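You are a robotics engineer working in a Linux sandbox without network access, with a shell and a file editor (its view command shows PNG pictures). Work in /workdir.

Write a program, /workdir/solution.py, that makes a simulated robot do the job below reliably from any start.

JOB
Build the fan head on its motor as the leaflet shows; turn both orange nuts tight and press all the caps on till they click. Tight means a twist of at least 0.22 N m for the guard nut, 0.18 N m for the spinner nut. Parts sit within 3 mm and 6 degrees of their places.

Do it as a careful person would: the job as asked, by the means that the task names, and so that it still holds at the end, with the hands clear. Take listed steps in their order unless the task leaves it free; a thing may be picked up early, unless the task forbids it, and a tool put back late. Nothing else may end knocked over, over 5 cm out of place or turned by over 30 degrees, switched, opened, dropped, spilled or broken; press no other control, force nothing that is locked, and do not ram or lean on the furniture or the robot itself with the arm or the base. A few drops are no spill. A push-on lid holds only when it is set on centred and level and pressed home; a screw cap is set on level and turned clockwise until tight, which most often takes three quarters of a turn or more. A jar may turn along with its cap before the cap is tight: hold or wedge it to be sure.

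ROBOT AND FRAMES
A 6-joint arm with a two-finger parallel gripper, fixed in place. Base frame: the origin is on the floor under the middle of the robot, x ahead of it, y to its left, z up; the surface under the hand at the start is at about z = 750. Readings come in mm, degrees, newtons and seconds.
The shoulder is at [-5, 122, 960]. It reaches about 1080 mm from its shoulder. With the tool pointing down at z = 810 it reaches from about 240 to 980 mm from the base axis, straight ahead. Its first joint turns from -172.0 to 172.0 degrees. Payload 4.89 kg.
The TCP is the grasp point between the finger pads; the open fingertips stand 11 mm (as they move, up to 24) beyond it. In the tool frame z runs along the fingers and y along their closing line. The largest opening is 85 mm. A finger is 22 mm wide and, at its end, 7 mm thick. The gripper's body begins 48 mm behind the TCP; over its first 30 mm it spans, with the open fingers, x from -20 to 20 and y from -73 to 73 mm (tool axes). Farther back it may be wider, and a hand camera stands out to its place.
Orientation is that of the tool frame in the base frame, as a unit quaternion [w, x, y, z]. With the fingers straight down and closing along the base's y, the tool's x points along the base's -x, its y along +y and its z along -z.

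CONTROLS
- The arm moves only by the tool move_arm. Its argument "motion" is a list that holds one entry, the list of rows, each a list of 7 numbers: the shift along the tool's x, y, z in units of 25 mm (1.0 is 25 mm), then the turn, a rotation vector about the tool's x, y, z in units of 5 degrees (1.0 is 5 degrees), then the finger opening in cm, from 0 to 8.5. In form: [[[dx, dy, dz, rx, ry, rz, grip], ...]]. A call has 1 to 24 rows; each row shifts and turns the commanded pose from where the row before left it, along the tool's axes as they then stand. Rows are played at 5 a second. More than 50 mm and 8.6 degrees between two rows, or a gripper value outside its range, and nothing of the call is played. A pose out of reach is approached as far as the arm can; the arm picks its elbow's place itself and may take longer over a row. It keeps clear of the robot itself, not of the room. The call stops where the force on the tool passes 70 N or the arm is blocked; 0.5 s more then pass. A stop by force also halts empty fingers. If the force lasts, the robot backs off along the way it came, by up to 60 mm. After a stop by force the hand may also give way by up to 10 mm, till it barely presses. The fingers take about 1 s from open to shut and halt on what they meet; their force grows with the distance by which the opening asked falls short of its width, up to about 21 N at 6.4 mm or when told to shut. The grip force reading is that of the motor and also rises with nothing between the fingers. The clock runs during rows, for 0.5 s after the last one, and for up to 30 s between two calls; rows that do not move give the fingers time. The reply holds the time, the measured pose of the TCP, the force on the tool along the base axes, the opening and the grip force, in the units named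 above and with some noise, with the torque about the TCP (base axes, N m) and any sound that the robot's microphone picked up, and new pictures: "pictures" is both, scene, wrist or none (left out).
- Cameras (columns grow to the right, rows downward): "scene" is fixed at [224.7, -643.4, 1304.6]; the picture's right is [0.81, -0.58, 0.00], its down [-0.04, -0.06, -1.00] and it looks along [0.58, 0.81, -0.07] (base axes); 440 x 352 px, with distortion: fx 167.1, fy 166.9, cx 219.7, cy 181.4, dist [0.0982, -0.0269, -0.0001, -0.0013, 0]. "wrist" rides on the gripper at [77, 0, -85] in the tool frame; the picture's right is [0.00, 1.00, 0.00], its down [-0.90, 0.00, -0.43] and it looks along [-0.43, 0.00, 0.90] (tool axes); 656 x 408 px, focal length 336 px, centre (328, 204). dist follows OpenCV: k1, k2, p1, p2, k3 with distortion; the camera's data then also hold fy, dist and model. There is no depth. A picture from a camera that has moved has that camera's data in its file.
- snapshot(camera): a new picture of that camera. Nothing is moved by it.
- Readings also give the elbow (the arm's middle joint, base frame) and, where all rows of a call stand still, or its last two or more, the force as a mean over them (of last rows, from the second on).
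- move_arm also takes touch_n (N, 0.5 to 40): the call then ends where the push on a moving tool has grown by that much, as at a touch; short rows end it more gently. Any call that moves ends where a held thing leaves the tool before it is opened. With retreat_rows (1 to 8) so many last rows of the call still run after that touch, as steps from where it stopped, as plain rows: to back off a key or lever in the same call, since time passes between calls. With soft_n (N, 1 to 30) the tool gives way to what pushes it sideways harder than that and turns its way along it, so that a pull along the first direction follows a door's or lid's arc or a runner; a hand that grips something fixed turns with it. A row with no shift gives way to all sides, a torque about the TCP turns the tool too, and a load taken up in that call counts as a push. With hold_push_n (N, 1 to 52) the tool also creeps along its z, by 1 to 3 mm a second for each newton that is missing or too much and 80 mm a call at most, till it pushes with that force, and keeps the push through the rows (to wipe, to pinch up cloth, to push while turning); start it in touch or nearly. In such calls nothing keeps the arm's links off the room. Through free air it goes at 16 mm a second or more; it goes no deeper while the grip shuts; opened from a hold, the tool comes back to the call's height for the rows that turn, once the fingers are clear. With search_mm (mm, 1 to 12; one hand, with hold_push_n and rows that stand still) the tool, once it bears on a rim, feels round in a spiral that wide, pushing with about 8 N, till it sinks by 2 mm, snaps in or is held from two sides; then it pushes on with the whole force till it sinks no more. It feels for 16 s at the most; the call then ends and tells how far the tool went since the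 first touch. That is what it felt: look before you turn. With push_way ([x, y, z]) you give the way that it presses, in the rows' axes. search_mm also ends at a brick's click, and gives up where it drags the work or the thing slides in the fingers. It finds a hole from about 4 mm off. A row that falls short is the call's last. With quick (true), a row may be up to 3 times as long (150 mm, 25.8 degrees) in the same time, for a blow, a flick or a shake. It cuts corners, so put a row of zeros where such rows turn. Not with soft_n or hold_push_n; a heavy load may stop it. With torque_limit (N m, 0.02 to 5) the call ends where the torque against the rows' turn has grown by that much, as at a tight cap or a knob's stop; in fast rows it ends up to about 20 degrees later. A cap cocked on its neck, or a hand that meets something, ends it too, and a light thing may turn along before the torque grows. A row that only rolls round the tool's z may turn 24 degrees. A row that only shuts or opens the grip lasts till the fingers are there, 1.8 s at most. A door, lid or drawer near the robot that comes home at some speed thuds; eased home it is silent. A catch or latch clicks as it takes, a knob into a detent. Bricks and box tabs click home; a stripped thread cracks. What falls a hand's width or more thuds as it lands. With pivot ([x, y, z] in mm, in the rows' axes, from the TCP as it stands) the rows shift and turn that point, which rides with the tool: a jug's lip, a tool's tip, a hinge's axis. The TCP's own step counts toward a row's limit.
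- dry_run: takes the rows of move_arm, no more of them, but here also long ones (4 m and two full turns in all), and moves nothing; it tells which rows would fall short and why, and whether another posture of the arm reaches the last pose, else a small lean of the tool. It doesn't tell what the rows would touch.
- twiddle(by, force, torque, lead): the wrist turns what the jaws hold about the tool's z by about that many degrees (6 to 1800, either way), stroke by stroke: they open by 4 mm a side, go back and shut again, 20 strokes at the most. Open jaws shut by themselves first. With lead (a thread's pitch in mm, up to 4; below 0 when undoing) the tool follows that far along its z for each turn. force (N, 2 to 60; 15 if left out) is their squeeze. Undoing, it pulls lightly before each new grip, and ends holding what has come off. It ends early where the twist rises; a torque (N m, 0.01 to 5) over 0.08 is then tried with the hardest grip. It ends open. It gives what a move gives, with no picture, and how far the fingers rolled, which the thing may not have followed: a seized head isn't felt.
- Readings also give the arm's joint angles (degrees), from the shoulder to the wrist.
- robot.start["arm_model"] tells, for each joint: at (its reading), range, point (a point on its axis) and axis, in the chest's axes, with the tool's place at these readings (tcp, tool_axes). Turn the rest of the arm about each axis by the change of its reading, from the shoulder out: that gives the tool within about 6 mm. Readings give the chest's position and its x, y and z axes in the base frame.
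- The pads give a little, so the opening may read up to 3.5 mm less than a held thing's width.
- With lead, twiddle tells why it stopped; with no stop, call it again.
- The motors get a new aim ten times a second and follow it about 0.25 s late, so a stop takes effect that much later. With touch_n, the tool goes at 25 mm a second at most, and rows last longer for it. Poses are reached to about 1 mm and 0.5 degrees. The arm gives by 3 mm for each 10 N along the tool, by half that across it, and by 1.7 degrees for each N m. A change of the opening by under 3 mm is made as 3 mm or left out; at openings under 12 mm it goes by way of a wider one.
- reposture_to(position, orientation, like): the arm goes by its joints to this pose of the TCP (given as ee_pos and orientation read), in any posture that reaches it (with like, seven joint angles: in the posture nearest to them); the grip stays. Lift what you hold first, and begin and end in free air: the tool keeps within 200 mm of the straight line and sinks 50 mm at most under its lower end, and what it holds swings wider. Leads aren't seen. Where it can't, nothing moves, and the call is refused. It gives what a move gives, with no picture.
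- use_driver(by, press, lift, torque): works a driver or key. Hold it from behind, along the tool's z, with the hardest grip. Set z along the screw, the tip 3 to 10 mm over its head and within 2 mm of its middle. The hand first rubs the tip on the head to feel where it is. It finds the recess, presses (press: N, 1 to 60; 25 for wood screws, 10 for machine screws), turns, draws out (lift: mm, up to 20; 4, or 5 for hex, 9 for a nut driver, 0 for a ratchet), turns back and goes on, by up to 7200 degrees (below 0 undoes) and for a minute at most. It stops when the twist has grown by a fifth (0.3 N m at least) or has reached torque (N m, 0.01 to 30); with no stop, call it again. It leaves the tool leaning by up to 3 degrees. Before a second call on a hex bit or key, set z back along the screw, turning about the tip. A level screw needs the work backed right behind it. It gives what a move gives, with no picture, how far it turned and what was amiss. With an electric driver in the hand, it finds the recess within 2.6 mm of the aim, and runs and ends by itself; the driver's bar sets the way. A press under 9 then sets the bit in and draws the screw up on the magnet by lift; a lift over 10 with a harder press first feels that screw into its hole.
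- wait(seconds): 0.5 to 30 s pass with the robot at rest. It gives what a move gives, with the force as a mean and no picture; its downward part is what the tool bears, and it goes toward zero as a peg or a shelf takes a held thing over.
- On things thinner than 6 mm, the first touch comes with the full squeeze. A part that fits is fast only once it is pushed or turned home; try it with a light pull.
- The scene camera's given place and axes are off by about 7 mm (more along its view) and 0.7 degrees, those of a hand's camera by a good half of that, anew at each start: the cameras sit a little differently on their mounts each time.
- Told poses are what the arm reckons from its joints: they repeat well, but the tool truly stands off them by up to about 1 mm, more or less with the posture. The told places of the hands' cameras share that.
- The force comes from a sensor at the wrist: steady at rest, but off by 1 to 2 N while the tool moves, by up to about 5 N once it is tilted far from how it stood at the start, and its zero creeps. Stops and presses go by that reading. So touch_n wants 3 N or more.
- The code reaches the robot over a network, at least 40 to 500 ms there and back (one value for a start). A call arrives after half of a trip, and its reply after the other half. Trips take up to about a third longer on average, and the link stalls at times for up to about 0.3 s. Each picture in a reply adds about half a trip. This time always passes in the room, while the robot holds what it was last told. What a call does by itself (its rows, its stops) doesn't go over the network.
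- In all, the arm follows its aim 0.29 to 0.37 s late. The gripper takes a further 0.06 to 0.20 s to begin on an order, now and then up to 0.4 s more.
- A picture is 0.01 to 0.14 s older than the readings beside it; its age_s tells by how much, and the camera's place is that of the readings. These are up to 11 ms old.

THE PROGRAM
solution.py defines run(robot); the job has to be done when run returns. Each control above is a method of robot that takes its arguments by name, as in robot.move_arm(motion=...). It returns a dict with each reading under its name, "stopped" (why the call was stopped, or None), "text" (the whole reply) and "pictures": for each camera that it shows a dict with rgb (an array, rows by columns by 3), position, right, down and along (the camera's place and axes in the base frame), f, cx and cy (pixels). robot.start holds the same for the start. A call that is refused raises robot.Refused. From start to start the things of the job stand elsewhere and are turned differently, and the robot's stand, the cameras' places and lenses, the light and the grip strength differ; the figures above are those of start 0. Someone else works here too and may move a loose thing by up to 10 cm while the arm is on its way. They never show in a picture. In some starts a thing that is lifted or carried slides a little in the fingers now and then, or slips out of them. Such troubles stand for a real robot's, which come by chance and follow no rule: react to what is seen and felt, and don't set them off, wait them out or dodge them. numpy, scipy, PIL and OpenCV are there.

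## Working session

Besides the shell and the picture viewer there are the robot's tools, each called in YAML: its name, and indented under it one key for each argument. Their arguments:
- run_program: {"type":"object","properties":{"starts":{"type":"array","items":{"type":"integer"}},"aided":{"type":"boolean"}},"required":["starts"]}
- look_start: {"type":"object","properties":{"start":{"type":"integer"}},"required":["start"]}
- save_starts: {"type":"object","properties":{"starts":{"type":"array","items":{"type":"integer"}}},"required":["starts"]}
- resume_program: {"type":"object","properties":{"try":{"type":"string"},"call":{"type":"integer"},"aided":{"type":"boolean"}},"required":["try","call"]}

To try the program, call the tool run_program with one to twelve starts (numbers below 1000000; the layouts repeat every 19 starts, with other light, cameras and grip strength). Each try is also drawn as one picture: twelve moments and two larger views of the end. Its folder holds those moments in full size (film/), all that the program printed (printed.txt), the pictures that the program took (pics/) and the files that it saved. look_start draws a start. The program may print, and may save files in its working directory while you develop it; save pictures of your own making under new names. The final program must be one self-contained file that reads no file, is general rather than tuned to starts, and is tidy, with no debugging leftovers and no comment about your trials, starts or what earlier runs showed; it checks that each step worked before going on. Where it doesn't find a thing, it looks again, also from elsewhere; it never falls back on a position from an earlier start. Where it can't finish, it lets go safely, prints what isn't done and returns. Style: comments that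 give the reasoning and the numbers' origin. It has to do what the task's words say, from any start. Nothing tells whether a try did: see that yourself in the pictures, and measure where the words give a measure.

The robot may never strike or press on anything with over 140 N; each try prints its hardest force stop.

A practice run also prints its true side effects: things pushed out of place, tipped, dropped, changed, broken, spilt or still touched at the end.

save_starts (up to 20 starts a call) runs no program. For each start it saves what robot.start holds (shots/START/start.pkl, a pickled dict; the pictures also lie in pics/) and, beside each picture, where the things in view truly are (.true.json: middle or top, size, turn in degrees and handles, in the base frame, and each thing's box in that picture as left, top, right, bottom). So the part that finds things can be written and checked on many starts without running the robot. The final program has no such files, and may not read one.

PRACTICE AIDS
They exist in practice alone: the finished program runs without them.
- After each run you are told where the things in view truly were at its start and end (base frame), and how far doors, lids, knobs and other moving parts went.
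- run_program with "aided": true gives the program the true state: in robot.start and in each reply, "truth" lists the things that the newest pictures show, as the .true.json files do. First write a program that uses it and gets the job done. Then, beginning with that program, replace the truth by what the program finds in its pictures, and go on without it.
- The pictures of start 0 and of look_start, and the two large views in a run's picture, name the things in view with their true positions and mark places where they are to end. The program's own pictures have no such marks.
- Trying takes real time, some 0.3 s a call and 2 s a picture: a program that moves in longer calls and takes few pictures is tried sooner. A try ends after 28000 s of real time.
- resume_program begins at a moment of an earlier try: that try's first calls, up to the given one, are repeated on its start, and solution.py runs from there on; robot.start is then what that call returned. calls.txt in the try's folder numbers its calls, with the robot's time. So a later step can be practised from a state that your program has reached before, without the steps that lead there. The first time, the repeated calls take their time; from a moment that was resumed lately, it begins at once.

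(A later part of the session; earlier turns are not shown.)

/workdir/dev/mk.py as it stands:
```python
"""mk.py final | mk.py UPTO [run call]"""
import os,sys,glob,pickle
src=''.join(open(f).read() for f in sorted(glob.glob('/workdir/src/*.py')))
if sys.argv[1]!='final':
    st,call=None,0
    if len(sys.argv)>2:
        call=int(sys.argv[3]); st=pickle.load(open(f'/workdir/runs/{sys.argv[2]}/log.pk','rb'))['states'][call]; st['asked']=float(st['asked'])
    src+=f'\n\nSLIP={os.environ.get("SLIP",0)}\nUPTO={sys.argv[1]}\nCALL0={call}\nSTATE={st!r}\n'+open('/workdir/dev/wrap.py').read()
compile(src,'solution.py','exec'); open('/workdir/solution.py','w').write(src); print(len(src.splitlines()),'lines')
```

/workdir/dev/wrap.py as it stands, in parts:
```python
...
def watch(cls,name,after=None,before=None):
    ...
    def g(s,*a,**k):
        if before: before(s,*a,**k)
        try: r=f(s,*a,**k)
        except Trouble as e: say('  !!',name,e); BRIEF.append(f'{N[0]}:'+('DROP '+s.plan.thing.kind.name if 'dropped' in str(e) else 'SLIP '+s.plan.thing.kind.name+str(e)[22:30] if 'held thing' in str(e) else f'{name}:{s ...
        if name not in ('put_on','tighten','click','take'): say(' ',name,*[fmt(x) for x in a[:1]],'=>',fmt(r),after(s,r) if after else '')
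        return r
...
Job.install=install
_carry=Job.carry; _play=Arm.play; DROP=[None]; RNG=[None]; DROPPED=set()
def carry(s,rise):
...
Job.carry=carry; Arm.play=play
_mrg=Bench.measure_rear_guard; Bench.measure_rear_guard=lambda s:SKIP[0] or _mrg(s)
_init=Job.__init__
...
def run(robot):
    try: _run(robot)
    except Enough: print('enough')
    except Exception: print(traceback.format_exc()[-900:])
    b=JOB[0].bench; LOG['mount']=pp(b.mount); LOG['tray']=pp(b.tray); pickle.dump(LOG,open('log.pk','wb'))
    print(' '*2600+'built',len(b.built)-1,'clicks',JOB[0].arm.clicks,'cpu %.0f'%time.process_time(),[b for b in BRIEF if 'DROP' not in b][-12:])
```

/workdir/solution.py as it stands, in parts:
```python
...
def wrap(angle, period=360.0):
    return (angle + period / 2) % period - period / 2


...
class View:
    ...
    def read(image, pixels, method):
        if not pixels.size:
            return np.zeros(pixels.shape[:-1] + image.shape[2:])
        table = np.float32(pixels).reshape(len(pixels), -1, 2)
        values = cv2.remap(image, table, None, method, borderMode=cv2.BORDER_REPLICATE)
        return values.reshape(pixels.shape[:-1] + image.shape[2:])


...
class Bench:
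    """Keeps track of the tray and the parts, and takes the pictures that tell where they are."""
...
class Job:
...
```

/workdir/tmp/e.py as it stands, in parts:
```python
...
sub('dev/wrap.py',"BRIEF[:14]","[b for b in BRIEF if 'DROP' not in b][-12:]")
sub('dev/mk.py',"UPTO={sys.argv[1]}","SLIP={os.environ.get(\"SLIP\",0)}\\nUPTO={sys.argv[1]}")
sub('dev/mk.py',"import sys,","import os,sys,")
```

```bash
cd /workdir; cat src/g_find.py src/h_plan.py
```

```text
# ------------------------------------------------------------------------------ finding things

HERE = np.zeros((1, 3))
SEEN = 0.3   # fits of a lower quality are chance


def grid(xs, ys):
    return np.stack(np.meshgrid(xs, ys, [0.0]), axis=-1)[:, :, 0]


def scan(kind, views, frame, low, high, settle):
    """Tries a shape all over a rectangle of a frame and gives the likely places, the best first."""
    margin = {MOTOR: 5.0, VANE: 5.0, DISC: 1.5}.get(kind, 2.5)   # the disc shows by little more than its narrow shadow
    shape, step, tile = kind.afar or kind.shape, 1.2 * margin, 30
    places = settle(frame(grid(*(np.arange(a, b + step, step) for a, b in zip(low, high)))))
    scores = np.zeros(places.shape[:2], np.float32)
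    for i in range(0, places.shape[0], tile):
        for j in range(0, places.shape[1], tile):
            block = places[i:i + tile, j:j + tile]
            middle = block.mean(axis=(0, 1))
            scores[i:i + tile, j:j + tile] = likeness(
                shape, views, Pose(middle, frame.R), block.reshape(-1, 3) - middle, margin).reshape(block.shape[:2])
    peaks = (scores >= cv2.dilate(scores, np.ones((7, 7), np.uint8))) & (scores > 0.15)
    return places[peaks][np.argsort(-scores[peaks])]


def facing(views, place, most=3):
    """The nearest views that show a place."""
    inside = [v for v in views if np.all(np.abs(v.project(place) - v.centre) < v.centre - 4)]
    shown = [v for v in inside if v.shows(v.project(place[None]))[0]]
    return sorted(shown or inside, key=lambda v: norm(v.camera.p - place))[:most]


def judge(kind, views, guess, leeway, shape=None):
    """Fits a part. Its quality needs both sharp edges along the outline and the right colours across it."""
    shape = shape or kind.shape
    pose, sharp = fit(shape, views, guess, leeway)
    return Thing(kind, pose, np.sqrt(sharp * max(0.0, likeness(shape, views, pose, HERE, 1.0, 200)[0])))


def likeliest(things):
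    return max(things, key=lambda thing: thing.quality, default=None)


def best_guess(kind, views, guesses):
    around = grid([-3, 0, 3], [-3, 0, 3]).reshape(-1, 3)
    scores = np.array([likeness(kind.shape, views, guess, around, 1.5, 200) for guess in guesses])
    best, shift = np.unravel_index(scores.argmax(), scores.shape)
    return guesses[best] + around[shift]


def on_its_side(kind, place, yaw):
    return Pose(place + kind.radius * UP - kind.height / 2 * heading(yaw), turn(yaw * UP) @ turn(90 * EY))


def recognise(kind, views, place):
    """The best fit of a part that rests at about this place, however it is turned."""
    views = facing(views, place + kind.height / 2 * UP)
    if kind is VANE:
        # On its block a vane droops by 9 degrees, or tips on until its blade meets the tray; off it, it lies flat.
        attitudes = [(turn(9 * EY), 16), (turn(21 * EY) @ turn(-20 * EX), 11), (turn(5 * EY) @ turn(-20 * EX), 3)]
        guesses = [Pose(place + z * UP, turn(yaw * UP) @ R) @ Pose(-BLADE_MIDDLE)
                   for R, z in attitudes for yaw in range(0, 360, 10)]
        return judge(kind, views, best_guess(kind, views[:1], guesses), (5, 7, 4, 8, 6, 8))
    step = 400 / kind.radius if kind.period else 0
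    guesses = [Pose(place, turn(yaw * UP)) for yaw in np.arange(0, kind.period or 1, step or 1)]
    found = judge(kind, views, best_guess(kind, views, guesses), (4, 4, 0.3, 0, 0, step))
    if kind.height < 1.4 * kind.radius:
        return found
    lying = [on_its_side(kind, found.pose.p, yaw) for yaw in range(0, 360, 45)]
    return likeliest([found] + [judge(kind, views, guess, (0.3, 2, 2, 25, 0, 0)) for guess in lying])


def fit_askew(thing, views):
    """Fits a part again with its height and tilt free, as it may rest on something."""
    tilt = min(15, 400 / thing.kind.radius)
    for share in (1, 0.4):
        leeway = share * np.array([4, 4, 6, tilt, tilt, tilt / 2 if thing.kind.period else 0])
        thing = judge(thing.kind, views, thing.pose, leeway)
    return thing


def level_or_askew(level, guesses, views):
    """A free fit always gains a little, so a small round part counts as askew only if it gains clearly."""
    askew = likeliest(fit_askew(guess, views) for guess in guesses)
    return askew if level.kind.period in (60, 360) or askew.quality > level.quality + 0.08 else level


def find_motor(view, floor):
    """The best fit of the motor in one view, with its base at this height."""
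    under = view.camera.p + view.camera.axis * (floor - view.camera.p[2]) / view.camera.axis[2]
    guesses = [Pose(place, turn(yaw * UP)) for yaw in range(0, 90, 15)
               for place in scan(MOTOR, [view], Pose(under, turn(yaw * UP)), (-400, -400), (400, 400), np.array)[:1]]
    return likeliest(judge(MOTOR, [view], guess, (6, 6, 0, 0, 0, 10)) for guess in guesses) or Thing(MOTOR, Pose())


def find_tray(views, motor):
    """Of the four ways that the motor's square base allows, the one that puts the tray's wooden rim where it is seen."""
    xs, ys = zip(TRAY_LOW + 6, TRAY_HIGH - 6)
    rim = [(x, y, 4, 0, np.sign(y)) for x in np.linspace(*xs, 80) for y in ys]
    rim = np.array(rim + [(x, y, 4, np.sign(x), 0) for x in xs for y in np.linspace(*ys, 30)])
    outward = np.pad(rim[:, 3:], ((0, 0), (0, 1)))

    def suits(tray):
        total = 0.0
        for view in views:
            wood, floor = (view.project(tray(rim[:, :3] + way * outward)) for way in (3, -10))
            contrast = stands_out(view.colours(wood), view.colours(floor), -BLUE)
            total += np.clip(contrast - 0.2, -0.5, 0.5)[view.shows(wood) & view.shows(floor)].sum()
        return total

    return max((motor @ Pose(R=turn(yaw * UP)) for yaw in range(0, 360, 90)), key=suits)


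def find_kind(kind, wanted, views, tray, known, mistaken):
    """The best places for so many parts of a kind, where there is room for them among the known things."""
    places = scan(kind, views, tray, TRAY_LOW - 50, TRAY_HIGH + (90, 30), lambda places: on_ground(tray, places))
    if kind is DISC:
        places = np.vstack([tray(STANDS), places])
    taken = prisms(thing for thing in known if thing.pose.p[2] < tray.p[2] + 60)
    places = places[gaps(places, taken) > 0.7 * kind.radius - 4]
    things = [recognise(kind, views, place) for place in places[:12 if kind is DISC else wanted + 4]]
    for thing in things:
        thing.quality *= 0.75 ** sum(m.kind is kind and apart(m.middle, thing.middle) < 8 for m in mistaken)
    found = []
    for thing in sorted(things, key=lambda thing: -thing.quality):
        if thing.quality > SEEN and all(apart(other.middle, thing.middle) > 11 for other in found):
            found.append(thing)
    return found[:wanted]


def blank(views, bodies):
    """Takes what is known out of the pictures, so that it is not taken for something else."""
    for body in bodies:
        for view in views:
            view.hide(body)


def find_parts(views, tray, built, mistaken):
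    """All parts that are not built in yet."""
    blank(views, (thing.corners for thing in built))
    loose = []
    for kind in PARTS:
        wanted = kind.count - sum(thing.kind is kind for thing in built)
        found = find_kind(kind, wanted, views, tray, built + loose, mistaken) if wanted else []
        blank(views, (thing.corners for thing in found))
        if kind is VANE:
            blank(views, (tray(box((x - 12, x + 12), (y - 11, y + 24), (0, top))) for x, y, top in BLOCKS))
        loose += found
    return loose


def find_fallen(kind, place, views, tray, known, mistaken):
    """A part that fell at about this place: it lies on the ground, on a guard or on something else."""
    guards = [thing for thing in known if thing.kind.period == 60]
    parts = [thing for thing in known if thing.kind is not MOTOR and thing not in guards]
    blank(views, (thing.corners for thing in parts if thing.kind is kind))
    supports = ground(tray + 3 * UP) + woodwork(tray) + prisms(guards)
    spots = []
    for under in (supports[:2], supports, supports + prisms(parts)):
        for spot in scan(kind, views, Pose(place), (-150, -150), (150, 150),
                         lambda places: places * FLAT + tops(places, under)[..., None] * UP)[:4]:
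            if all(norm(spot - other) > 5 for other in spots):
                spots.append(spot)
    things = [recognise(kind, views, spot) for spot in spots]
    things = [level_or_askew(thing, [thing], facing(views, thing.middle)) for thing in things]
    found = likeliest(thing for thing in things if all(norm(thing.middle - t.middle) > 7 for t in parts + mistaken))
    return [found] if found and found.quality > SEEN else []


# ------------------------------------------------------------------------------ choosing a grip

LOOK_RISE = 55.0   # from this far above a grip, the camera sees the part clear of the fingers
LET_GO = 8.0       # the fingers open by this much to let go
UPRIGHT = [turn(yaw * UP) for yaw in range(0, 360, 15)]


@dataclass
class Plan:
    thing: Thing
    held: Pose       # the thing in the tool frame
    opening: float   # on the way down
    goal: Pose
    cost: float
    aside: bool = False   # the goal is only a free place, to be gripped anew there

    def hand_at(self, pose):
        return pose @ self.held.inverse()


def hover_rise(kind):
    """How far over its seat a held part is looked at: clear of all, even if it hangs askew by 15 degrees."""
    return kind.plunge + 10 + 0.27 * kind.radius


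def resting(hand, kind, goal):
    """The hand's last pose over a seat. Thin parts drop the last bit, as the tips must stay above the seat."""
    return hand + max(0.0, goal.p[2] + 0.7 - lowest_corner(hand, kind.width)) * UP


def grips(thing, stays_lying):
    """Ways to take a thing, each as a cost and the hand's pose."""
    kind, frames, tips, floor = thing.kind, [thing.pose], thing.kind.tips, min(1.0, thing.kind.tips - 0.7)
    yaws, pitches, offsets, usual = range(0, 360, 15), range(-35, 36, 5), (0, -3, 3, -6, 6, -8, 8), 0
    if kind is REAR_GUARD:
        # Its wires give no hold; a tab's end and the rim's inner wall do.
        frames = [thing.pose @ Pose(108.7 * heading(a), turn(a * UP)) for a in SIX]
        yaws, pitches, offsets = (90, -90), (0, -10, 10), (0,)
    elif kind is VANE:
        yaws, pitches, offsets = (0, 180), range(-15, 16, 5), (-4, 0, 4)
    elif thing.lying:
        # Taken across its axis with the hand leaning toward its top, it can be stood up by leaning the other way.
        frames = [Pose(thing.middle - kind.radius * UP + 2 * thing.pose.axis, turn(azimuth(thing.pose.axis) * UP))]
        yaws, pitches, offsets, usual, tips = (0,), (-45, -55, -65), (-HALF_FINGER,), -55, floor
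        if stays_lying:
            yaws, pitches, offsets, usual, tips = (0, 180), (0, -15, 15), (0,), 0, kind.radius - 4.5
    for frame in frames:
        for yaw in yaws:
            for pitch in pitches:
                R = hand_turn(yaw, pitch)
                for offset in offsets:
                    # The part's axis crosses the pads' ends at this offset. A leaning pad has to stay higher.
                    hand = Pose(tips * UP - R @ (offset, 0, fingertip(kind.width)), R)
                    rise = max(0.0, floor - lowest_corner(hand, kind.width))
                    cost = 0.15 * abs(pitch - usual) + 0.05 * offset ** 2 + 0.3 * rise ** 2
                    yield cost + 3 * (kind is VANE and yaw > 0), frame @ (hand + rise * UP)


def alike(kind, goal):
    """The goal in all turns at which the part fits."""
    return [goal @ Pose(R=turn(yaw * UP)) for yaw in np.arange(0, 360, kind.period or 15)]


def placings(kind, held, goals, obstacles):
    """The ways to bring a part that is held like this to one of the goals: cost, roll and pose of the hand."""
    for goal in goals:
        hand = goal @ held.inverse()
        if reachable(hand) and reachable(hand + (kind.plunge + 3) * UP):
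            yield crowding(resting(hand, kind, goal), kind.width + LET_GO, obstacles), roll(hand), hand


def best_plan(thing, goals, obstacles, now, failed=(), limit=np.inf):
    """The cheapest way to take a thing and bring it to one of the goals, if there is one under the limit.

    Grips that are like one of the failed ones cost more.
    """
    kind, best, ends, rolled = thing.kind, None, {}, roll(now)
    for cost, hand in sorted(grips(thing, Thing(kind, goals[0]).lying), key=lambda option: option[0]):
        if cost >= limit:
            break
        held = hand.inverse() @ thing.pose
        grip = (*held.p.round(1), *(held.R.flatten() if kind.period else held.axis).round(2))
        if grip not in ends:
            ends[grip] = list(placings(kind, held, goals, obstacles))
        if not any(cost + end[0] < limit for end in ends[grip]) or not reachable(hand + 15 * UP):
            continue
        tight, spare = min((crowding(hand, kind.width + spare, obstacles) + 0.4 * (12 - spare), spare) for spare in (12, 7))
        taken, above = roll(hand), within_reach(hand + LOOK_RISE * UP)
        cost += tight + crowding(above, WIDE, obstacles) + 6 * out_of_sight(thing.middle, above, obstacles)
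        cost += abs(taken - rolled) / 200
        cost += sum(4 * np.exp(-norm(turn_of(hand.R.T @ other.R) / (8, 8, 30))) for other in failed
                    if norm(other.p - hand.p) < 25)
        for crowded, placed, end in ends[grip]:
            # A guard swings wide as it turns, so turns cost more the larger the part is.
            total = cost + crowded + abs(placed - taken) * max(kind.radius, 25) / 5000
            if total < limit:
                best, limit = Plan(thing, held, kind.width + spare, end @ held, total), total
    return best


def spare_goals(thing, turns, tray, obstacles):
    """Poses in these orientations at the nearest places on the tray with room for the part and the fingers."""
    places = tray(grid(*(np.arange(low, high, 15) for low, high in zip(TRAY_LOW, TRAY_HIGH))).reshape(-1, 3))
    taken = [row for row in obstacles if row[2] > tray.p[2]]
    taken += [prism(tray, 0, 0, 10, 150)] + [prism(tray, *stand, 26) for stand in STANDS]
    room = sideways(places, taken).min(axis=1) - apart(thing.corners, thing.middle).max()
    # Beyond 860 mm from the shoulder the hand would soon have to lean.
    costs = 30 * np.maximum(0, 22 - room) + 5 * np.maximum(0, apart(places, SHOULDER) - 860)
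    turned = [Thing(thing.kind, Pose(R=R)) for R in turns]
    return [other.pose + (place - other.middle * FLAT - other.corners[:, 2].min() * UP)
            for place in places[np.argsort(costs + apart(places, thing.middle))[:3]] for other in turned]
```

```bash
cd /workdir; cat src/i_job.py
```

```text
# ------------------------------------------------------------------------------- looking around

class Bench:
    """Keeps track of the tray and the parts, and takes the pictures that tell where they are."""

    def __init__(self, arm):
        self.arm = arm
        self.mount = told_mount(arm)
        self.tray = Pose((0, 0, 750 - TABLE))
        self.loose, self.built, self.mistaken = [], [], []
        self.lost = None, None   # the kind of the part that last got away, and where

    def part(self, kind):
        return next(thing for thing in self.built if thing.kind is kind)

    def obstacles(self, but=None):
        things = prisms(thing for thing in self.loose + self.built if thing is not but)
        return np.array(ground(self.tray) + woodwork(self.tray) + leaflet(self.tray) + things)

    def clear_height(self):
        """At this height the hand, and a guard that hangs from it, pass over the fan."""
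        return max([self.tray.p[2] + MOTOR.height] + [row[2] for row in prisms(self.built)]) + 80

    def way_to(self, pose, step=48.0):
        """Legs that lead up, across and down to a pose."""
        now, z = self.arm.pose, self.clear_height()
        if apart(now.p, pose.p) < 8 and norm(turn_of(now.R.T @ pose.R)) < 8:
            return [(pose, step)]
        return [(corner.at_height(z), step) for corner in (now, pose) if corner.p[2] < z - 5] + [(pose, step)]

    def low_way_to(self, pose, load, step):
        """The same with a small part in the fingers, no higher than it takes, so that it cannot fall far."""
        now = self.arm.pose
        balls = np.vstack([hand_balls(load.kind.width), np.pad(load.corners[::5], ((0, 0), (0, 1)))])
        places = np.linspace(now.p, pose.p, 40)
        heights = np.minimum(passing_heights(places, balls, (now.R, pose.R), self.obstacles()), self.clear_height())
        low = max(heights[0], now.p[2] + 20, self.tray.p[2] + 90)   # over any loose part, wherever it may be now
        high = max(heights.max(), low, pose.p[2])
        foot = Pose(places[np.maximum.accumulate(heights) <= low][-1], pose.R)
        corners = [now.at_height(low), foot.at_height(low), foot.at_height(high), pose.at_height(high), pose]
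        return [(corner, step) for corner in corners]

    def view_after(self, *legs, **options):
        self.arm.follow(*legs, rest=1, pictures="wrist", **options)
        return View(self.arm, self.mount)

    def look_from(self, pose, opening=WIDE):
        self.arm.asked = opening
        return self.view_after(*self.way_to(pose))

    def side_view(self, place, like):
        """A view of a place from high up and to one side, which gives depth together with one from above."""
        yaw = azimuth(like.R[:, 1]) - 90
        poses = [Pose(place + 120 * heading(yaw + side), hand_turn(yaw)).at_height(self.clear_height()) for side in (-90, 90)]
        return self.look_from(min(poses, key=lambda pose: (
            abs(roll(pose)) > ROLL, out_of_sight(place, within_reach(pose), prisms(self.built)), stretch(pose))))

    def find_motor(self):
        """Looks at the table from the start, then in an arc round the robot, until the motor shows."""
        view, start = View(self.arm, self.mount), azimuth(self.arm.pose.p - SHOULDER)
        stops = [(reach, start + aside) for reach in (600, 400) for aside in (0, 30, -30, 60, -60)]
        for reach, angle in stops:
            motor = find_motor(view, self.tray.p[2])
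            if motor.quality > 0.45:
                toward = azimuth(motor.pose.p - SHOULDER)
                view = self.look_from(Pose(motor.pose.p - 50 * heading(toward) + 290 * UP, hand_turn(toward)))
                motor = find_motor(view, self.tray.p[2])
                if motor.quality > 0.45:
                    return motor.pose, view
            view = self.look_from(Pose(SHOULDER + reach * heading(angle), hand_turn(angle)).at_height(1100))
        raise Trouble("the motor is nowhere to be seen")

    def measure_motor(self):
        """Finds the motor's axis and the camera's true mount from four sides, and its height by touch."""
        motor, first = self.find_motor()
        over = motor.p + 182 * UP
        ahead = wrist(Pose(over, FINGERS_DOWN))[2]
        views = [self.look_from(Pose(over, hand_turn(ahead + 135)))]
        views += [self.view_after((Pose(over, hand_turn(ahead + yaw)), 20)) for yaw in (45, -45, -135)]

        def refit(motor, share, height):
            step, quality = adjust(
                MOTOR.shape, views, lambda x, view: (view.hand @ self.mount.nudged(x[:6])).inverse() @ motor.nudged(x[6:]),
                share * np.array([7, 7, 14, 1, 1, 1, 7, 7, height, 0, 0, 3]))
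            self.mount = self.mount.nudged(step[:6])
            return motor.nudged(step[6:]), quality

        motor, _ = refit(motor, 1, 0)
        # The shaft's point is to meet the flat end of one finger, not the joint between the two.
        shaft = Pose(motor.p + (MOTOR.height + fingertip(SHUT) + 0.5) * UP, self.arm.pose.R) @ Pose(3.5 * EY)
        self.arm.follow((shaft + 14 * UP, 20), SHUT)
        if self.arm.feel((shaft + -14 * UP, 1.5)) < 2:
            raise Trouble("the motor's shaft is not felt where it is seen")
        motor, _ = refit(motor + (self.arm.pose.p[2] - shaft.p[2]) * UP, 0.7, 0)
        motor, quality = refit(motor, 0.5, 0)
        self.arm.follow((shaft + 20 * UP, 20))
        if quality < SEEN:
            raise Trouble("the motor cannot be made out from close by")
        self.tray = find_tray(views + [first], motor)
        self.built = [Thing(MOTOR, self.tray, quality)]

    def survey(self, variant=0):
        """Finds all loose parts from four places along the tray; each variant looks from elsewhere."""
        y, yaw, shift = [(-175, 90, 0), (-60, 0, -90), (-140, 90, 55), (-60, 180, 90)][variant % 4]
        poses = [self.tray @ Pose((x + shift, y, 295), hand_turn(yaw)) for x in (-330, -110, 110, 330)]
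        if apart(poses[-1].p, self.arm.pose.p) < apart(poses[0].p, self.arm.pose.p):
            poses.reverse()
        self.loose = find_parts([self.look_from(pose, SHUT) for pose in poses], self.tray, self.built, self.mistaken)

    def look_for_fallen(self, variant=0):
        """Looks from three sides at where a part was last lost."""
        kind, place = self.lost
        yaws = wrist(Pose(place, FINGERS_DOWN))[2] + (0, 45, -45)[variant % 3] + np.array([110, 0, -110])
        poses = [Pose(place - 80 * heading(yaw), hand_turn(yaw)).at_height(self.clear_height()) for yaw in yaws]
        views = [self.look_from(pose, SHUT) for pose in poses]
        self.loose += find_fallen(kind, place, views, self.tray, self.built + self.loose, self.mistaken)

    def look_again(self, kind, times):
        """Looks for a missing part, each time from elsewhere."""
        if self.lost[0] is not kind:
            self.survey(times)
        elif times % 2:
            self.survey(times // 2)
        else:
            self.look_for_fallen(times // 2)

    def inspect(self, thing, hand):
        """Looks closely at a loose thing, ending over the grip. Gives it as it is now, or None if it is not there."""
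        kind = thing.kind
        views = [self.side_view(thing.middle, hand), self.look_from(hand + LOOK_RISE * UP)][::-1]
        level = recognise(kind, views, on_ground(self.tray, thing.middle))
        seen = level_or_askew(level, [level, thing], views)
        if kind is RIM_CAP and seen.lying and seen.quality > SEEN:
            seen = self.which_way_round(seen)
        self.loose.remove(thing)
        if judge(kind, views[:1], seen.pose, (1, 1, 0, 0, 0, 0)).quality < SEEN - 0.05:
            self.mistaken.append(thing)
            return None
        self.loose.append(seen)
        return seen

    def which_way_round(self, cap):
        """Looks at a lying cap from both ends, since only its dark mouth tells them apart."""
        along, views = azimuth(cap.pose.axis), []
        for side in (-1, 1):
            poses = [Pose(cap.middle + 110 * side * heading(along), hand_turn(along + yaw)) for yaw in (-90, 90)]
            views.append(self.look_from(min(poses, key=lambda pose: abs(roll(pose))).at_height(self.clear_height())))
        ends = [view.colours(view.project(cap.pose(ring(2.5, z)))).mean() for view, z in zip(views, (0, RIM_CAP.height))]
        other_way = cap.pose @ Pose(RIM_CAP.height * UP, turn(180 * EX))
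        return Thing(RIM_CAP, other_way, cap.quality) if ends[1] < ends[0] else cap

    def measure_rear_guard(self):
        """Looks at the rear guard from both sides, since it has some play and may turn along with its nut."""
        guard = self.part(REAR_GUARD)
        ahead = wrist(Pose(guard.pose.p, FINGERS_DOWN))[2]
        poses = [Pose(guard.pose.p + 25 * heading(ahead + yaw), hand_turn(ahead + yaw)) for yaw in (-90, 90)]
        views = [self.look_from(pose.at_height(self.clear_height() + 40)) for pose in poses]
        guard.pose, _ = fit(REAR_GUARD.shape, views, guard.pose, (1.5, 1.5, 1, 1, 1, 2))

    def follow_hub(self, view, socket):
        """Measures the hub anew, since it spins freely; gives where this socket is now."""
        hub = self.part(HUB)
        guesses = [Pose(self.tray(HUB.seat * UP), turn((hub.pose.yaw + yaw) * UP)) for yaw in range(-32, 33, 8)]
        pose, _ = max((fit(HUB_WITH_VANES, [view], guess, (1, 1, 0, 0, 0, 5)) for guess in guesses), key=lambda f: f[1])
        spin = self.tray @ Pose(R=turn(wrap(pose.yaw - hub.pose.yaw, 72) * UP)) @ self.tray.inverse()
        for thing in self.built:
            if thing.kind in (HUB, VANE):
                thing.pose = spin @ thing.pose
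        hub.pose.p = pose.p
        return min(self.empty_sockets(), key=lambda empty: norm(empty.p - spin(socket.p)))

    def empty_sockets(self):
        hub = self.part(HUB).pose.at_height(self.tray.p[2] + VANE.seat)
        poses = [Pose(hub.p, turn((hub.yaw + angle) * UP)) @ Pose(SOCKET_CIRCLE * EX) for angle in FIVE]
        return [pose for pose in poses if all(apart(pose.p, t.pose.p) > 9 for t in self.built if t.kind is VANE)]

    def check_seat(self, kind, goal):
        """Backs off and gives the part as it is seen on its seat, or None if it is not there."""
        hand = self.arm.pose
        views = [self.view_after((hand + (kind.plunge + 15) * UP, 20), WIDE, (hand + (LOOK_RISE + 5) * UP, 30))]
        if kind is VANE:
            # Until the disc clamps it, a vane droops in its socket.
            goal = self.follow_hub(views[0], goal) @ Pose(R=turn(8 * EY))
        leeway = (1.5, 1.5, 2, 3, 3, 5 if kind.period else 0)
        seen = judge(kind, views, goal, leeway)
        if kind.period == 60 or not in_place(seen, goal):
            seen = judge(kind, views + [self.side_view(goal.p, hand)], goal, leeway)
        return seen if in_place(seen, goal) else None


def in_place(thing, goal):
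    """The job's measure: within 3 mm and 6 degrees."""
    return thing.quality > SEEN and norm(thing.pose.p - goal.p) < 3 and slope(goal.R.T @ thing.pose.axis) < 6


# -------------------------------------------------------------------------------------- the job

THREAD_TRAVEL, THREAD_PITCH = 7.0, 1.25   # of both nuts, from their heights as they are turned


class Job:
    def __init__(self, robot):
        self.arm = Arm(robot)
        self.bench = Bench(self.arm)
        self.plan = None   # while a part is in the fingers
        self.failed = []   # poses of the hand at which a grip did not work

    def seat_of(self, kind):
        return self.bench.tray + kind.seat * UP

    def choose(self, things, goals):
        best = None
        for thing in things:
            obstacles = self.bench.obstacles(but=thing)
            best = best_plan(thing, goals, obstacles, self.arm.pose, self.failed, best.cost if best else np.inf) or best
        return best

    def choose_aside(self, things):
        """A plan that stands one of these things up on a free place, or at least lays it crosswise to the arm there."""
        for thing in things:
            across = azimuth(thing.middle - SHOULDER) + 90 - azimuth(thing.pose.axis)
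            for turns in (UPRIGHT, [turn(yaw * UP) @ thing.pose.R for yaw in (across, across + 180)]):
                plan = self.choose([thing], spare_goals(thing, turns, self.bench.tray, self.bench.obstacles(but=thing)))
                if plan:
                    plan.aside = True
                    return plan
        return None

    def take(self, kind, goals):
        """Picks up a part of this kind in a grip that suits one of the goals, by way of a free place if need be."""
        bench, looks = self.bench, 0
        for _ in range(14):
            things = [thing for thing in bench.loose if thing.kind is kind]
            plan = self.choose(things, goals) or self.choose_aside(things)
            if not plan:
                bench.mistaken += things
                bench.loose = [thing for thing in bench.loose if thing not in things]
            seen = plan and bench.inspect(plan.thing, plan.hand_at(plan.thing.pose))
            if not seen:
                bench.look_again(kind, looks)
                looks += 1
                continue
            plan = self.choose([seen], goals) or self.choose_aside([seen])
            if plan and self.grasp(plan):
                if not plan.aside:
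                    return
                self.unless_lost(self.put_down)
        raise Trouble(f"no {kind.name} could be found and picked up")

    def grasp(self, plan):
        """Feels its way down and shuts the fingers; tells whether they hold the part."""
        arm, kind, hand = self.arm, plan.thing.kind, plan.hand_at(plan.thing.pose)
        above = hand + LOOK_RISE * UP
        way = self.bench.way_to(above)[:-1]
        arm.asked = plan.opening
        if way:
            arm.follow(*way, (above, 48))
        if arm.feel((hand + 14 * UP, 5)) < 3:
            arm.feel((hand + 10 * UP, 4), (hand, 3), slack=0.5)
        if arm.stopped:
            arm.follow((arm.pose + 0.7 * UP, 3))
        if arm.pose.p[2] < hand.p[2] + 2.5:
            arm.follow(SHUT)
            if abs(arm.opening - kind.width) < 3:
                # Across the pads the fingers centre the part, wherever the hand came to stand.
                across, plan.held = plan.held.p[1], arm.pose.inverse() @ plan.thing.pose
                plan.held.p[1] = across
                self.bench.loose.remove(plan.thing)
                self.plan = plan
                return True
        self.failed.append(hand)
        arm.follow(plan.opening, (above, 20))
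        return False

    def check_hold(self, view):
        """Measures how the part sits in the fingers, as it may have slid."""
        plan, kind = self.plan, self.plan.thing.kind
        # It can slide along the pads and swing between them; a guard also sags under its own weight.
        pads = Pose((0, 0, fingertip(kind.width) - 4))
        leeway = (3, 0.5, 3, 5 if kind.period in (60, 360) else 1, 8, 4 if kind.period else 0)

        def held(step):
            return pads.nudged(step) @ pads.inverse() @ plan.held

        step, _ = adjust(kind.shape, [view], lambda step, _: self.bench.mount.inverse() @ held(step), leeway)
        plan.held = held(step)

    def carry(self, rise):
        """Brings the held part over its goal, gently enough for the grip, and takes a picture there."""
        plan, bench, now = self.plan, self.bench, self.arm.pose
        over, lift = plan.hand_at(plan.goal) + rise * UP, (now + 16 * UP, 8)
        if norm(over.p - now.p) < rise + 15:
            return bench.view_after((now.at_height(over.p[2]), 10), (over, 10), swing=5)
        if plan.thing.kind.period == 60:
            return bench.view_after(lift, *bench.way_to(over, 18), swing=5)
        return bench.view_after(lift, *bench.low_way_to(over, Thing(plan.thing.kind, plan.held), 30), swing=18)

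    def is_home(self):
        """Whether the held part has gone down all the way, and onto its seat rather than beside it."""
        plan, now = self.plan, self.arm.pose
        end = resting(plan.hand_at(plan.goal), plan.thing.kind, plan.goal)
        return now.p[2] < end.p[2] + 2.5 and apart(now.p, end.p) < 7

    def lower(self, plunge):
        """Lowers the held part until it touches; tells whether it is home then."""
        arm, plan = self.arm, self.plan
        aim = plan.hand_at(plan.goal)
        past = resting(aim + -1.5 * UP, plan.thing.kind, plan.goal)
        arm.follow((aim + (plunge + 5) * UP, 10), swing=4)
        arm.feel((aim + (plunge + 3) * UP, 2), (past, 2), slack=2.5)
        return self.is_home()

    def lower_vane(self, view):
        """One picture tells the peg's distance only to 3 mm. If it lands on the hub's face, that touch tells the rest."""
        plan = self.plan
        plan.goal = self.bench.follow_hub(view, plan.goal)
        if self.lower(VANE.plunge):
            return True
        hand, foot = self.arm.pose, plan.held(-VANE.plunge * UP)
        sight = unit(foot - self.bench.mount.p)
        plan.held += sight * np.clip(plan.goal.p[2] - hand(foot)[2], -3, 3) / (hand.R @ sight)[2]
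        return self.lower(VANE.plunge)

    def search(self):
        """Feels round for the way in, with a light push."""
        self.arm.play([self.arm.row()] * 3, hold_push_n=3, search_mm=3)
        return self.is_home()

    def release(self):
        """Lets go; gives the pose that the part was left at."""
        plan, self.plan = self.plan, None
        self.arm.follow(plan.thing.kind.width + LET_GO)
        return self.arm.pose @ plan.held

    def put_on(self):
        """Sets the held part on its seat and gives its pose; one that will not go on is put aside instead."""
        kind = self.plan.thing.kind
        for _ in range(4):
            view = self.carry(hover_rise(kind))
            if abs(self.arm.opening - kind.width) > 4:
                break
            self.check_hold(view)
            if (self.lower_vane(view) if kind is VANE else self.lower(kind.plunge)) or self.search():
                return self.release()
        return self.put_aside()

    def put_down(self):
        """Sets the held part down at its goal on the tray."""
        plan = self.plan
        self.carry(25)
        self.lower(12)
        self.release()
        self.arm.follow((self.arm.pose + LOOK_RISE * UP, 20))
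        self.bench.loose.append(Thing(plan.thing.kind, plan.goal))

    def put_aside(self):
        """Sets the held part down on a free place that suits the grip."""
        plan, obstacles, rolled = self.plan, self.bench.obstacles(), roll(self.arm.pose)
        goals = spare_goals(plan.thing, UPRIGHT, self.bench.tray, obstacles) + [plan.thing.pose]
        ends = placings(plan.thing.kind, plan.held, goals, obstacles)
        end = min(ends, key=lambda end: end[0] + abs(end[1] - rolled) / 200, default=None)
        plan.goal = end[2] @ plan.held if end else plan.thing.pose
        self.put_down()

    def unless_lost(self, action):
        """Does something with the held part. If the part slips out meanwhile, looks where it fell and gives None."""
        kind = self.plan.thing.kind
        try:
            return action()
        except Trouble:
            self.arm.follow(SHUT)
            if self.arm.opening > 1.5:
                raise
        self.plan, self.bench.lost = None, (kind, self.arm.pose.p)
        return self.bench.look_for_fallen()

    def press(self, top, force):
        """Pushes on a spot with the shut fingertips; gives its height as felt at the end."""
        arm = self.arm
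        # The fingers stand a little outward, clear of the shaft and the guard's dome.
        spot = top + 4 * unit((top - self.bench.tray.p) * FLAT) * (apart(top, self.bench.tray.p) > 5)
        R = within_reach(Pose(spot + 35 * UP, hand_turn(azimuth(arm.pose.R[:, 1]) - 90))).R
        hand = Pose(spot - fingertip(SHUT) * R[:, 2], R)
        out = max(0.0, top[2] + 8 - lowest_corner(arm.pose, SHUT))
        arm.follow((arm.pose + out * UP, 10), (hand + 8 * UP, 10), SHUT)
        # The arm gives by 0.3 mm for each newton.
        arm.follow((hand + -(3 + 0.4 * force) * UP, 1.5), touch_n=force)
        return top[2] + arm.pose.p[2] - hand.p[2]

    def click(self, top, clicks):
        """Presses a cap until it clicks, unless it is not felt; push fits take up to 24 N."""
        for force in (26, 32, 38):
            if self.arm.clicks > clicks or self.press(top, force) < top[2] - 4:
                break
        return self.arm.clicks > clicks

    def tighten(self, kind, needed):
        """Runs a nut down in strokes and wrings it until the wrist feels half as much again as is needed."""
        arm, nut = self.arm, self.seat_of(kind).p
        hand = Pose(nut + (kind.tips + fingertip(kind.width)) * UP, FINGERS_DOWN)
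        hand.R = hand_turn(wrist(hand)[2] + 160)
        sunk, twists = 0.0, []
        for _ in range(14):
            arm.follow(kind.width + 10, (hand + -min(sunk, THREAD_TRAVEL) * UP, 10), rest=2)
            idle = arm.reply["ft_torque"][2]
            arm.follow(SHUT)
            rows = 15 if sunk < THREAD_TRAVEL - 1.5 else 36   # slowly near the end, as a stop comes 0.3 s late
            arm.play([arm.row(rotation=300 / rows * UP)] * rows, torque_limit=0.1)
            sunk += (roll(arm.pose) + 160) / 360 * THREAD_PITCH
            if arm.stopped:
                twists.append(self.wring(idle, 1.5 * needed))
                if twists[-1] >= 1.5 * needed or sum(twist > needed for twist in twists) >= 2:
                    return arm.follow(kind.width + 10)
        raise Trouble(f"the {kind.name} does not get tight")

    def wring(self, idle, wanted):
        """Turns on in small steps until the twist is reached or the pads slip; gives the twist that was held."""
        arm, twists = self.arm, [0.0, 0.0]
        while len(twists) < 14 and min(twists[-2:]) < wanted and roll(arm.pose) < ROLL:
            arm.play([arm.row(rotation=(3 if twists[-1] < wanted else 0) * UP), arm.row()])
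            twists.append(arm.reply["ft_torque"][2] - idle)
        return sorted(twists)[-2]

    def install(self, kind, seat=None, twist=0.0):
        """Fetches a part, puts it on, makes it fast and checks it; starts over if it gets lost on the way."""
        bench = self.bench
        for _ in range(6):
            self.take(kind, bench.empty_sockets() if kind is VANE else alike(kind, seat or self.seat_of(kind)))
            plan, clicks = self.plan, self.arm.clicks
            left_at = self.unless_lost(self.put_on)
            if not left_at:
                continue
            home, clicked = plan.goal, False
            if twist:
                self.tighten(kind, twist)
                home += -THREAD_TRAVEL * UP
            elif kind is VANE:
                self.press(left_at.at_height(home.p[2] + 3).p, 8)
            elif kind in (RIM_CAP, HUB_CAP):
                clicked = self.click(home(kind.height * UP), clicks)
                home += -1 * UP
            seen = bench.check_seat(kind, home)
            if seen or clicked:
                return bench.built.append(seen or Thing(kind, home))
            if twist:
                raise Trouble(f"the {kind.name} is tight but not down on its seat")
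            bench.lost = kind, home.p
            bench.look_for_fallen()
        raise Trouble(f"the {kind.name} does not stay in its place")

    def prepare(self):
        """Finds everything, and moves the parts aside that the rear guard would bar the way to."""
        bench = self.bench
        bench.measure_motor()
        bench.survey()
        guard = prisms([Thing(REAR_GUARD, self.seat_of(REAR_GUARD))])
        for kind in (GUARD_NUT, SPINNER, HUB):
            for thing in [thing for thing in bench.loose if thing.kind is kind]:
                goals, obstacles = alike(kind, self.seat_of(kind)), np.vstack([bench.obstacles(but=thing), guard])
                if apart(thing.middle, bench.tray.p) < 148 or not best_plan(thing, goals, obstacles, self.arm.pose, limit=7):
                    self.take(kind, spare_goals(thing, UPRIGHT, bench.tray, obstacles))
                    self.unless_lost(self.put_down)

    def fit_vanes(self):
        for _ in range(VANE.count):
            self.install(VANE)

    def fit_front_guard(self):
        self.bench.measure_rear_guard()
        self.install(FRONT_GUARD, self.on_guard(FRONT_GUARD, REAR_GUARD))

    def on_guard(self, kind, guard):
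        """A seat that goes by a guard rather than by the motor."""
        pose = self.bench.part(guard).pose
        return Pose(pose.p, turn(pose.yaw * UP)).at_height(self.seat_of(kind).p[2])

    def fit_rim_caps(self):
        # The far pins come first: they need a leaning grip, and a cap that lies can go on near pins only.
        pins = [Pose(self.on_guard(RIM_CAP, REAR_GUARD)(PIN_CIRCLE * heading(angle))) for angle in SIX]
        for pin in sorted(pins, key=lambda pin: -apart(pin.p, SHOULDER)):
            self.install(RIM_CAP, pin)

    def steps(self):
        return [("finding the motor and the parts", self.prepare),
                ("rear guard", lambda: self.install(REAR_GUARD)),
                ("guard washer", lambda: self.install(WASHER)),
                ("guard nut", lambda: self.install(GUARD_NUT, twist=0.22)),
                ("drive collar", lambda: self.install(COLLAR)),
                ("vane hub", lambda: self.install(HUB)),
                ("vanes", self.fit_vanes),
                ("clamp disc", lambda: self.install(DISC)),
                ("spinner nut", lambda: self.install(SPINNER, twist=0.18)),
                ("front guard", self.fit_front_guard),
                ("rim caps", self.fit_rim_caps),
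                ("hub cap", lambda: self.install(HUB_CAP, self.on_guard(HUB_CAP, FRONT_GUARD)))]

    def stand_clear(self):
        """Sets down what is still held, and lifts the open hand clear."""
        if self.plan:
            self.put_aside()
        self.arm.follow(min(WIDE, self.arm.opening + LET_GO), (self.arm.pose.at_height(self.bench.clear_height() + 30), 30))


def run(robot):
    job = Job(robot)
    left = job.steps()
    try:
        while left:
            left[0][1]()
            left.pop(0)
        print("The fan head is built: both nuts are tight and all caps have clicked.")
    except (Trouble, robot.Refused) as trouble:
        print(f"Stopped: {trouble}. Not done: {', '.join(name for name, _ in left)}.")
    try:
        job.stand_clear()
    except (Trouble, robot.Refused) as trouble:
        print(f"The hand could not be cleared: {trouble}.")
```

View /workdir/start0/pics/000_wrist.png

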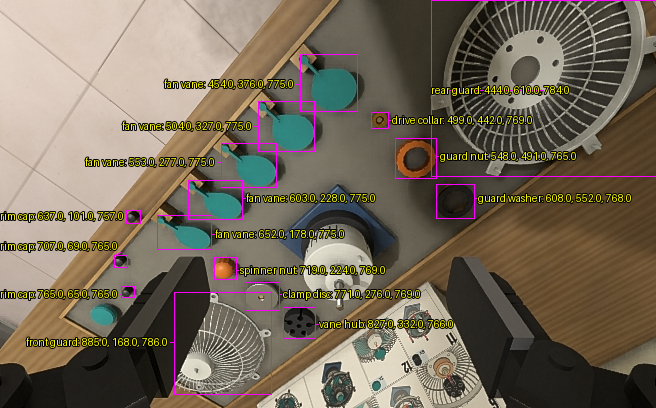

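```bash
cd /workdir; python - <<'E'
import re
s=open('dev/wrap.py').read()
a=s.index('_carry=Job.carry;'); b=s.index('_mrg=Bench.measure_rear_guard')
s=s[:a]+s[b:]
s=s.replace("'DROP '+s.plan.thing.kind.name if 'dropped' in str(e) else ","").replace("[b for b in BRIEF if 'DROP' not in b][-12:]","BRIEF[-12:]")
open('dev/wrap.py','w').write(s)
s=open('dev/mk.py').read()
s=s.replace('''SLIP={os.environ.get("SLIP",0)}\\n''','')
open('dev/mk.py','w').write(s)
s=open('src/g_find.py').read()
s=s.replace("level.quality + 0.08","level.quality + 0.11")
open('src/g_find.py','w').write(s)
E
cat dev/mk.py | tail -3; python dev/mk.py 30; grep -n "DROP\|SLIP=" solution.py; cat dev/log.sh dev/show.py dev/t.py dev/ed.py
```

```text
        call=int(sys.argv[3]); st=pickle.load(open(f'/workdir/runs/{sys.argv[2]}/log.pk','rb'))['states'][call]; st['asked']=float(st['asked'])
    src+=f'\n\nUPTO={sys.argv[1]}\nCALL0={call}\nSTATE={st!r}\n'+open('/workdir/dev/wrap.py').read()
compile(src,'solution.py','exec'); open('/workdir/solution.py','w').write(src); print(len(src.splitlines()),'lines')
1630 lines
#!/bin/bash
grep -v "^            <" /workdir/runs/$1/printed.txt | grep -v "^$" | sed 's/  */ /g; s/the force on the tool changed by as much as was asked.*/TOUCH/; s/the torque grew.*/TORQUE/' | cut -c1-${2:-230}
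exec(open('/workdir/dev/t.py').read())
ims=[]; cols=int(sys.argv[1]); sc=float(sys.argv[2])
for a in sys.argv[3:]:
    if '_' in a: r=Run(a); continue
    im=cv2.imread(r.pics[int(a)]); im=(255*(im/255.)**.75).astype(np.uint8); cv2.putText(im,r.name+' '+a,(4,18),0,.6,(0,255,255),2); ims.append(im)
sheet(ims,cols,scale=sc)
import sys,glob,pickle,os,time,json
for f in sorted(glob.glob('/workdir/src/*.py')): exec(compile(open(f).read(),f,'exec'))
np.set_printoptions(suppress=True,precision=2,linewidth=170)
class R0:
    def __init__(s,d): s.start=d
def P6(x): return Pose().nudged(np.array(x,float))
NOM=Pose([77,0,-85],np.array([[0,-np.cos(.445),-np.sin(.445)],[1,0,0],[0,-np.sin(.445),np.cos(.445)]]))
M0=NOM@P6([.5,3.5,.4,.44,-.1,-.08])
def load(f,mount=NOM):
    f=glob.glob(f)[0]; d=pickle.load(open(f,'rb')); d.setdefault('stopped',None); fill(d); v=View(Arm(R0(d)),mount); v.reply=d; v.name=f.split('/')[-2][-7:]+'/'+f.split('/')[-1][:-4]; v.truth=d.get('truth',[]); return v
def bgr(v,gamma=1): return (255*(v.reply['pictures']['wrist']['rgb'][:,:,::-1]/255.)**gamma).astype(np.uint8).copy()
def sheet(ims,cols,out='/workdir/tmp/m.png',scale=1):
    ims=[cv2.resize(i,None,fx=scale,fy=scale,interpolation=cv2.INTER_AREA) for i in ims]
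    while len(ims)%cols: ims.append(ims[0]*0)
    cv2.imwrite(out,np.vstack([np.hstack(ims[i:i+cols]) for i in range(0,len(ims),cols)]))

if os.path.exists('/workdir/tmp/m.png'): os.remove('/workdir/tmp/m.png')
def fill(d):
    if 'orientation' in d: return
    w=d['pictures']['wrist']; h=Pose(w['position'],turn(turn_of(np.array([w['right'],w['down'],w['along']]).T)))@CAMH
    q=Rotation.from_matrix(h.R).as_quat(); d.update(ee_pos=h.p,orientation=[q[3],*q[:3]],opening=85.)
CAMH=NOM.inverse()
def draw(v,items,gamma=.7,s=1,crop=None):
    im=bgr(v,gamma); o=np.zeros(2)
    if crop:
        c=v.project(items[0][1].p if len(crop)<3 else items[0][1](crop[2])); o=np.clip((c-np.array(crop[:2])/2).round(),0,[656-crop[0],408-crop[1]]).astype(int); im=im[o[1]:o[1]+crop[1],o[0]:o[0]+crop[0]]
    im=cv2.resize(im,None,fx=s,fy=s,interpolation=cv2.INTER_CUBIC)
    for sh,p in items:
        e=Edges(sh,v,v.camera.inverse()@p,4)
        if not len(e.points): continue
        m,st=e.nearest(1)
        for q,mm,ss in zip(e.pixels,m,st):
            cv2.circle(im,tuple(int(t) for t in (((q-o+.5)*s-.5)*8).round()),6,(0,255,0) if abs(mm)<.9 and ss>.45 else (0,0,255),-1,cv2.LINE_AA,3)
    cv2.putText(im,v.name,(2,10),0,.35,(0,255,255)); return im
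KINDS={k.name:k for k in PARTS+[MOTOR]}
def up_(p): return Pose(p[0],np.array(p[1]))
def ut(t): return Thing(KINDS[t[0]],up_(t[1]),t[2])
class Run:
    def __init__(s,name):
        s.dir=glob.glob(f'/workdir/runs/{name}')[0]; s.name=s.dir.split('/')[-1]; s.log=pickle.load(open(s.dir+'/log.pk','rb')); s.mount=up_(s.log['mount']); s.tray=up_(s.log['tray'])
        key=lambda j:(*np.round(j['position'],1),*np.round(j['along'],4),j.get('age_s'))
        F={key(json.load(open(f))):f[:-4]+'png' for f in glob.glob(s.dir+'/pics/*_wrist.json')}
        s.pics={n:F[key(d['pictures']['wrist'])] for n,d in s.log['calls'].items() if 'pictures' in d and key(d['pictures']['wrist']) in F}
    def reply(s,n):
        d=dict(s.log['calls'][n])
        if 'pictures' in d: d['pictures']={'wrist':dict(d['pictures']['wrist'],rgb=cv2.imread(s.pics[n])[:,:,::-1])}
        return d
    def view(s,n):
        d=s.reply(n); v=View(Arm(R0(d)),s.mount); v.reply=d; v.name=f'{s.name}/{n}'; v.truth=d.get('truth',[]); return v
    def state(s,n):
        st=s.log['states'][max(k for k in s.log['states'] if k<=n)]; return [ut(t) for t in st['loose']],[ut(t) for t in st['built']]
def sub(f,a,b):
    f='/workdir/'+f; s=open(f).read(); assert s.count(a)==1,(f,s.count(a),a); open(f,'w').write(s.replace(a,b))
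def span(f,a,b):
    s=open('/workdir/'+f).read(); i=s.index(a); return s[i:s.index(b,i)] if b else s[i:]
def swap(f,a,b,new): sub(f,span(f,a,b),new)
```

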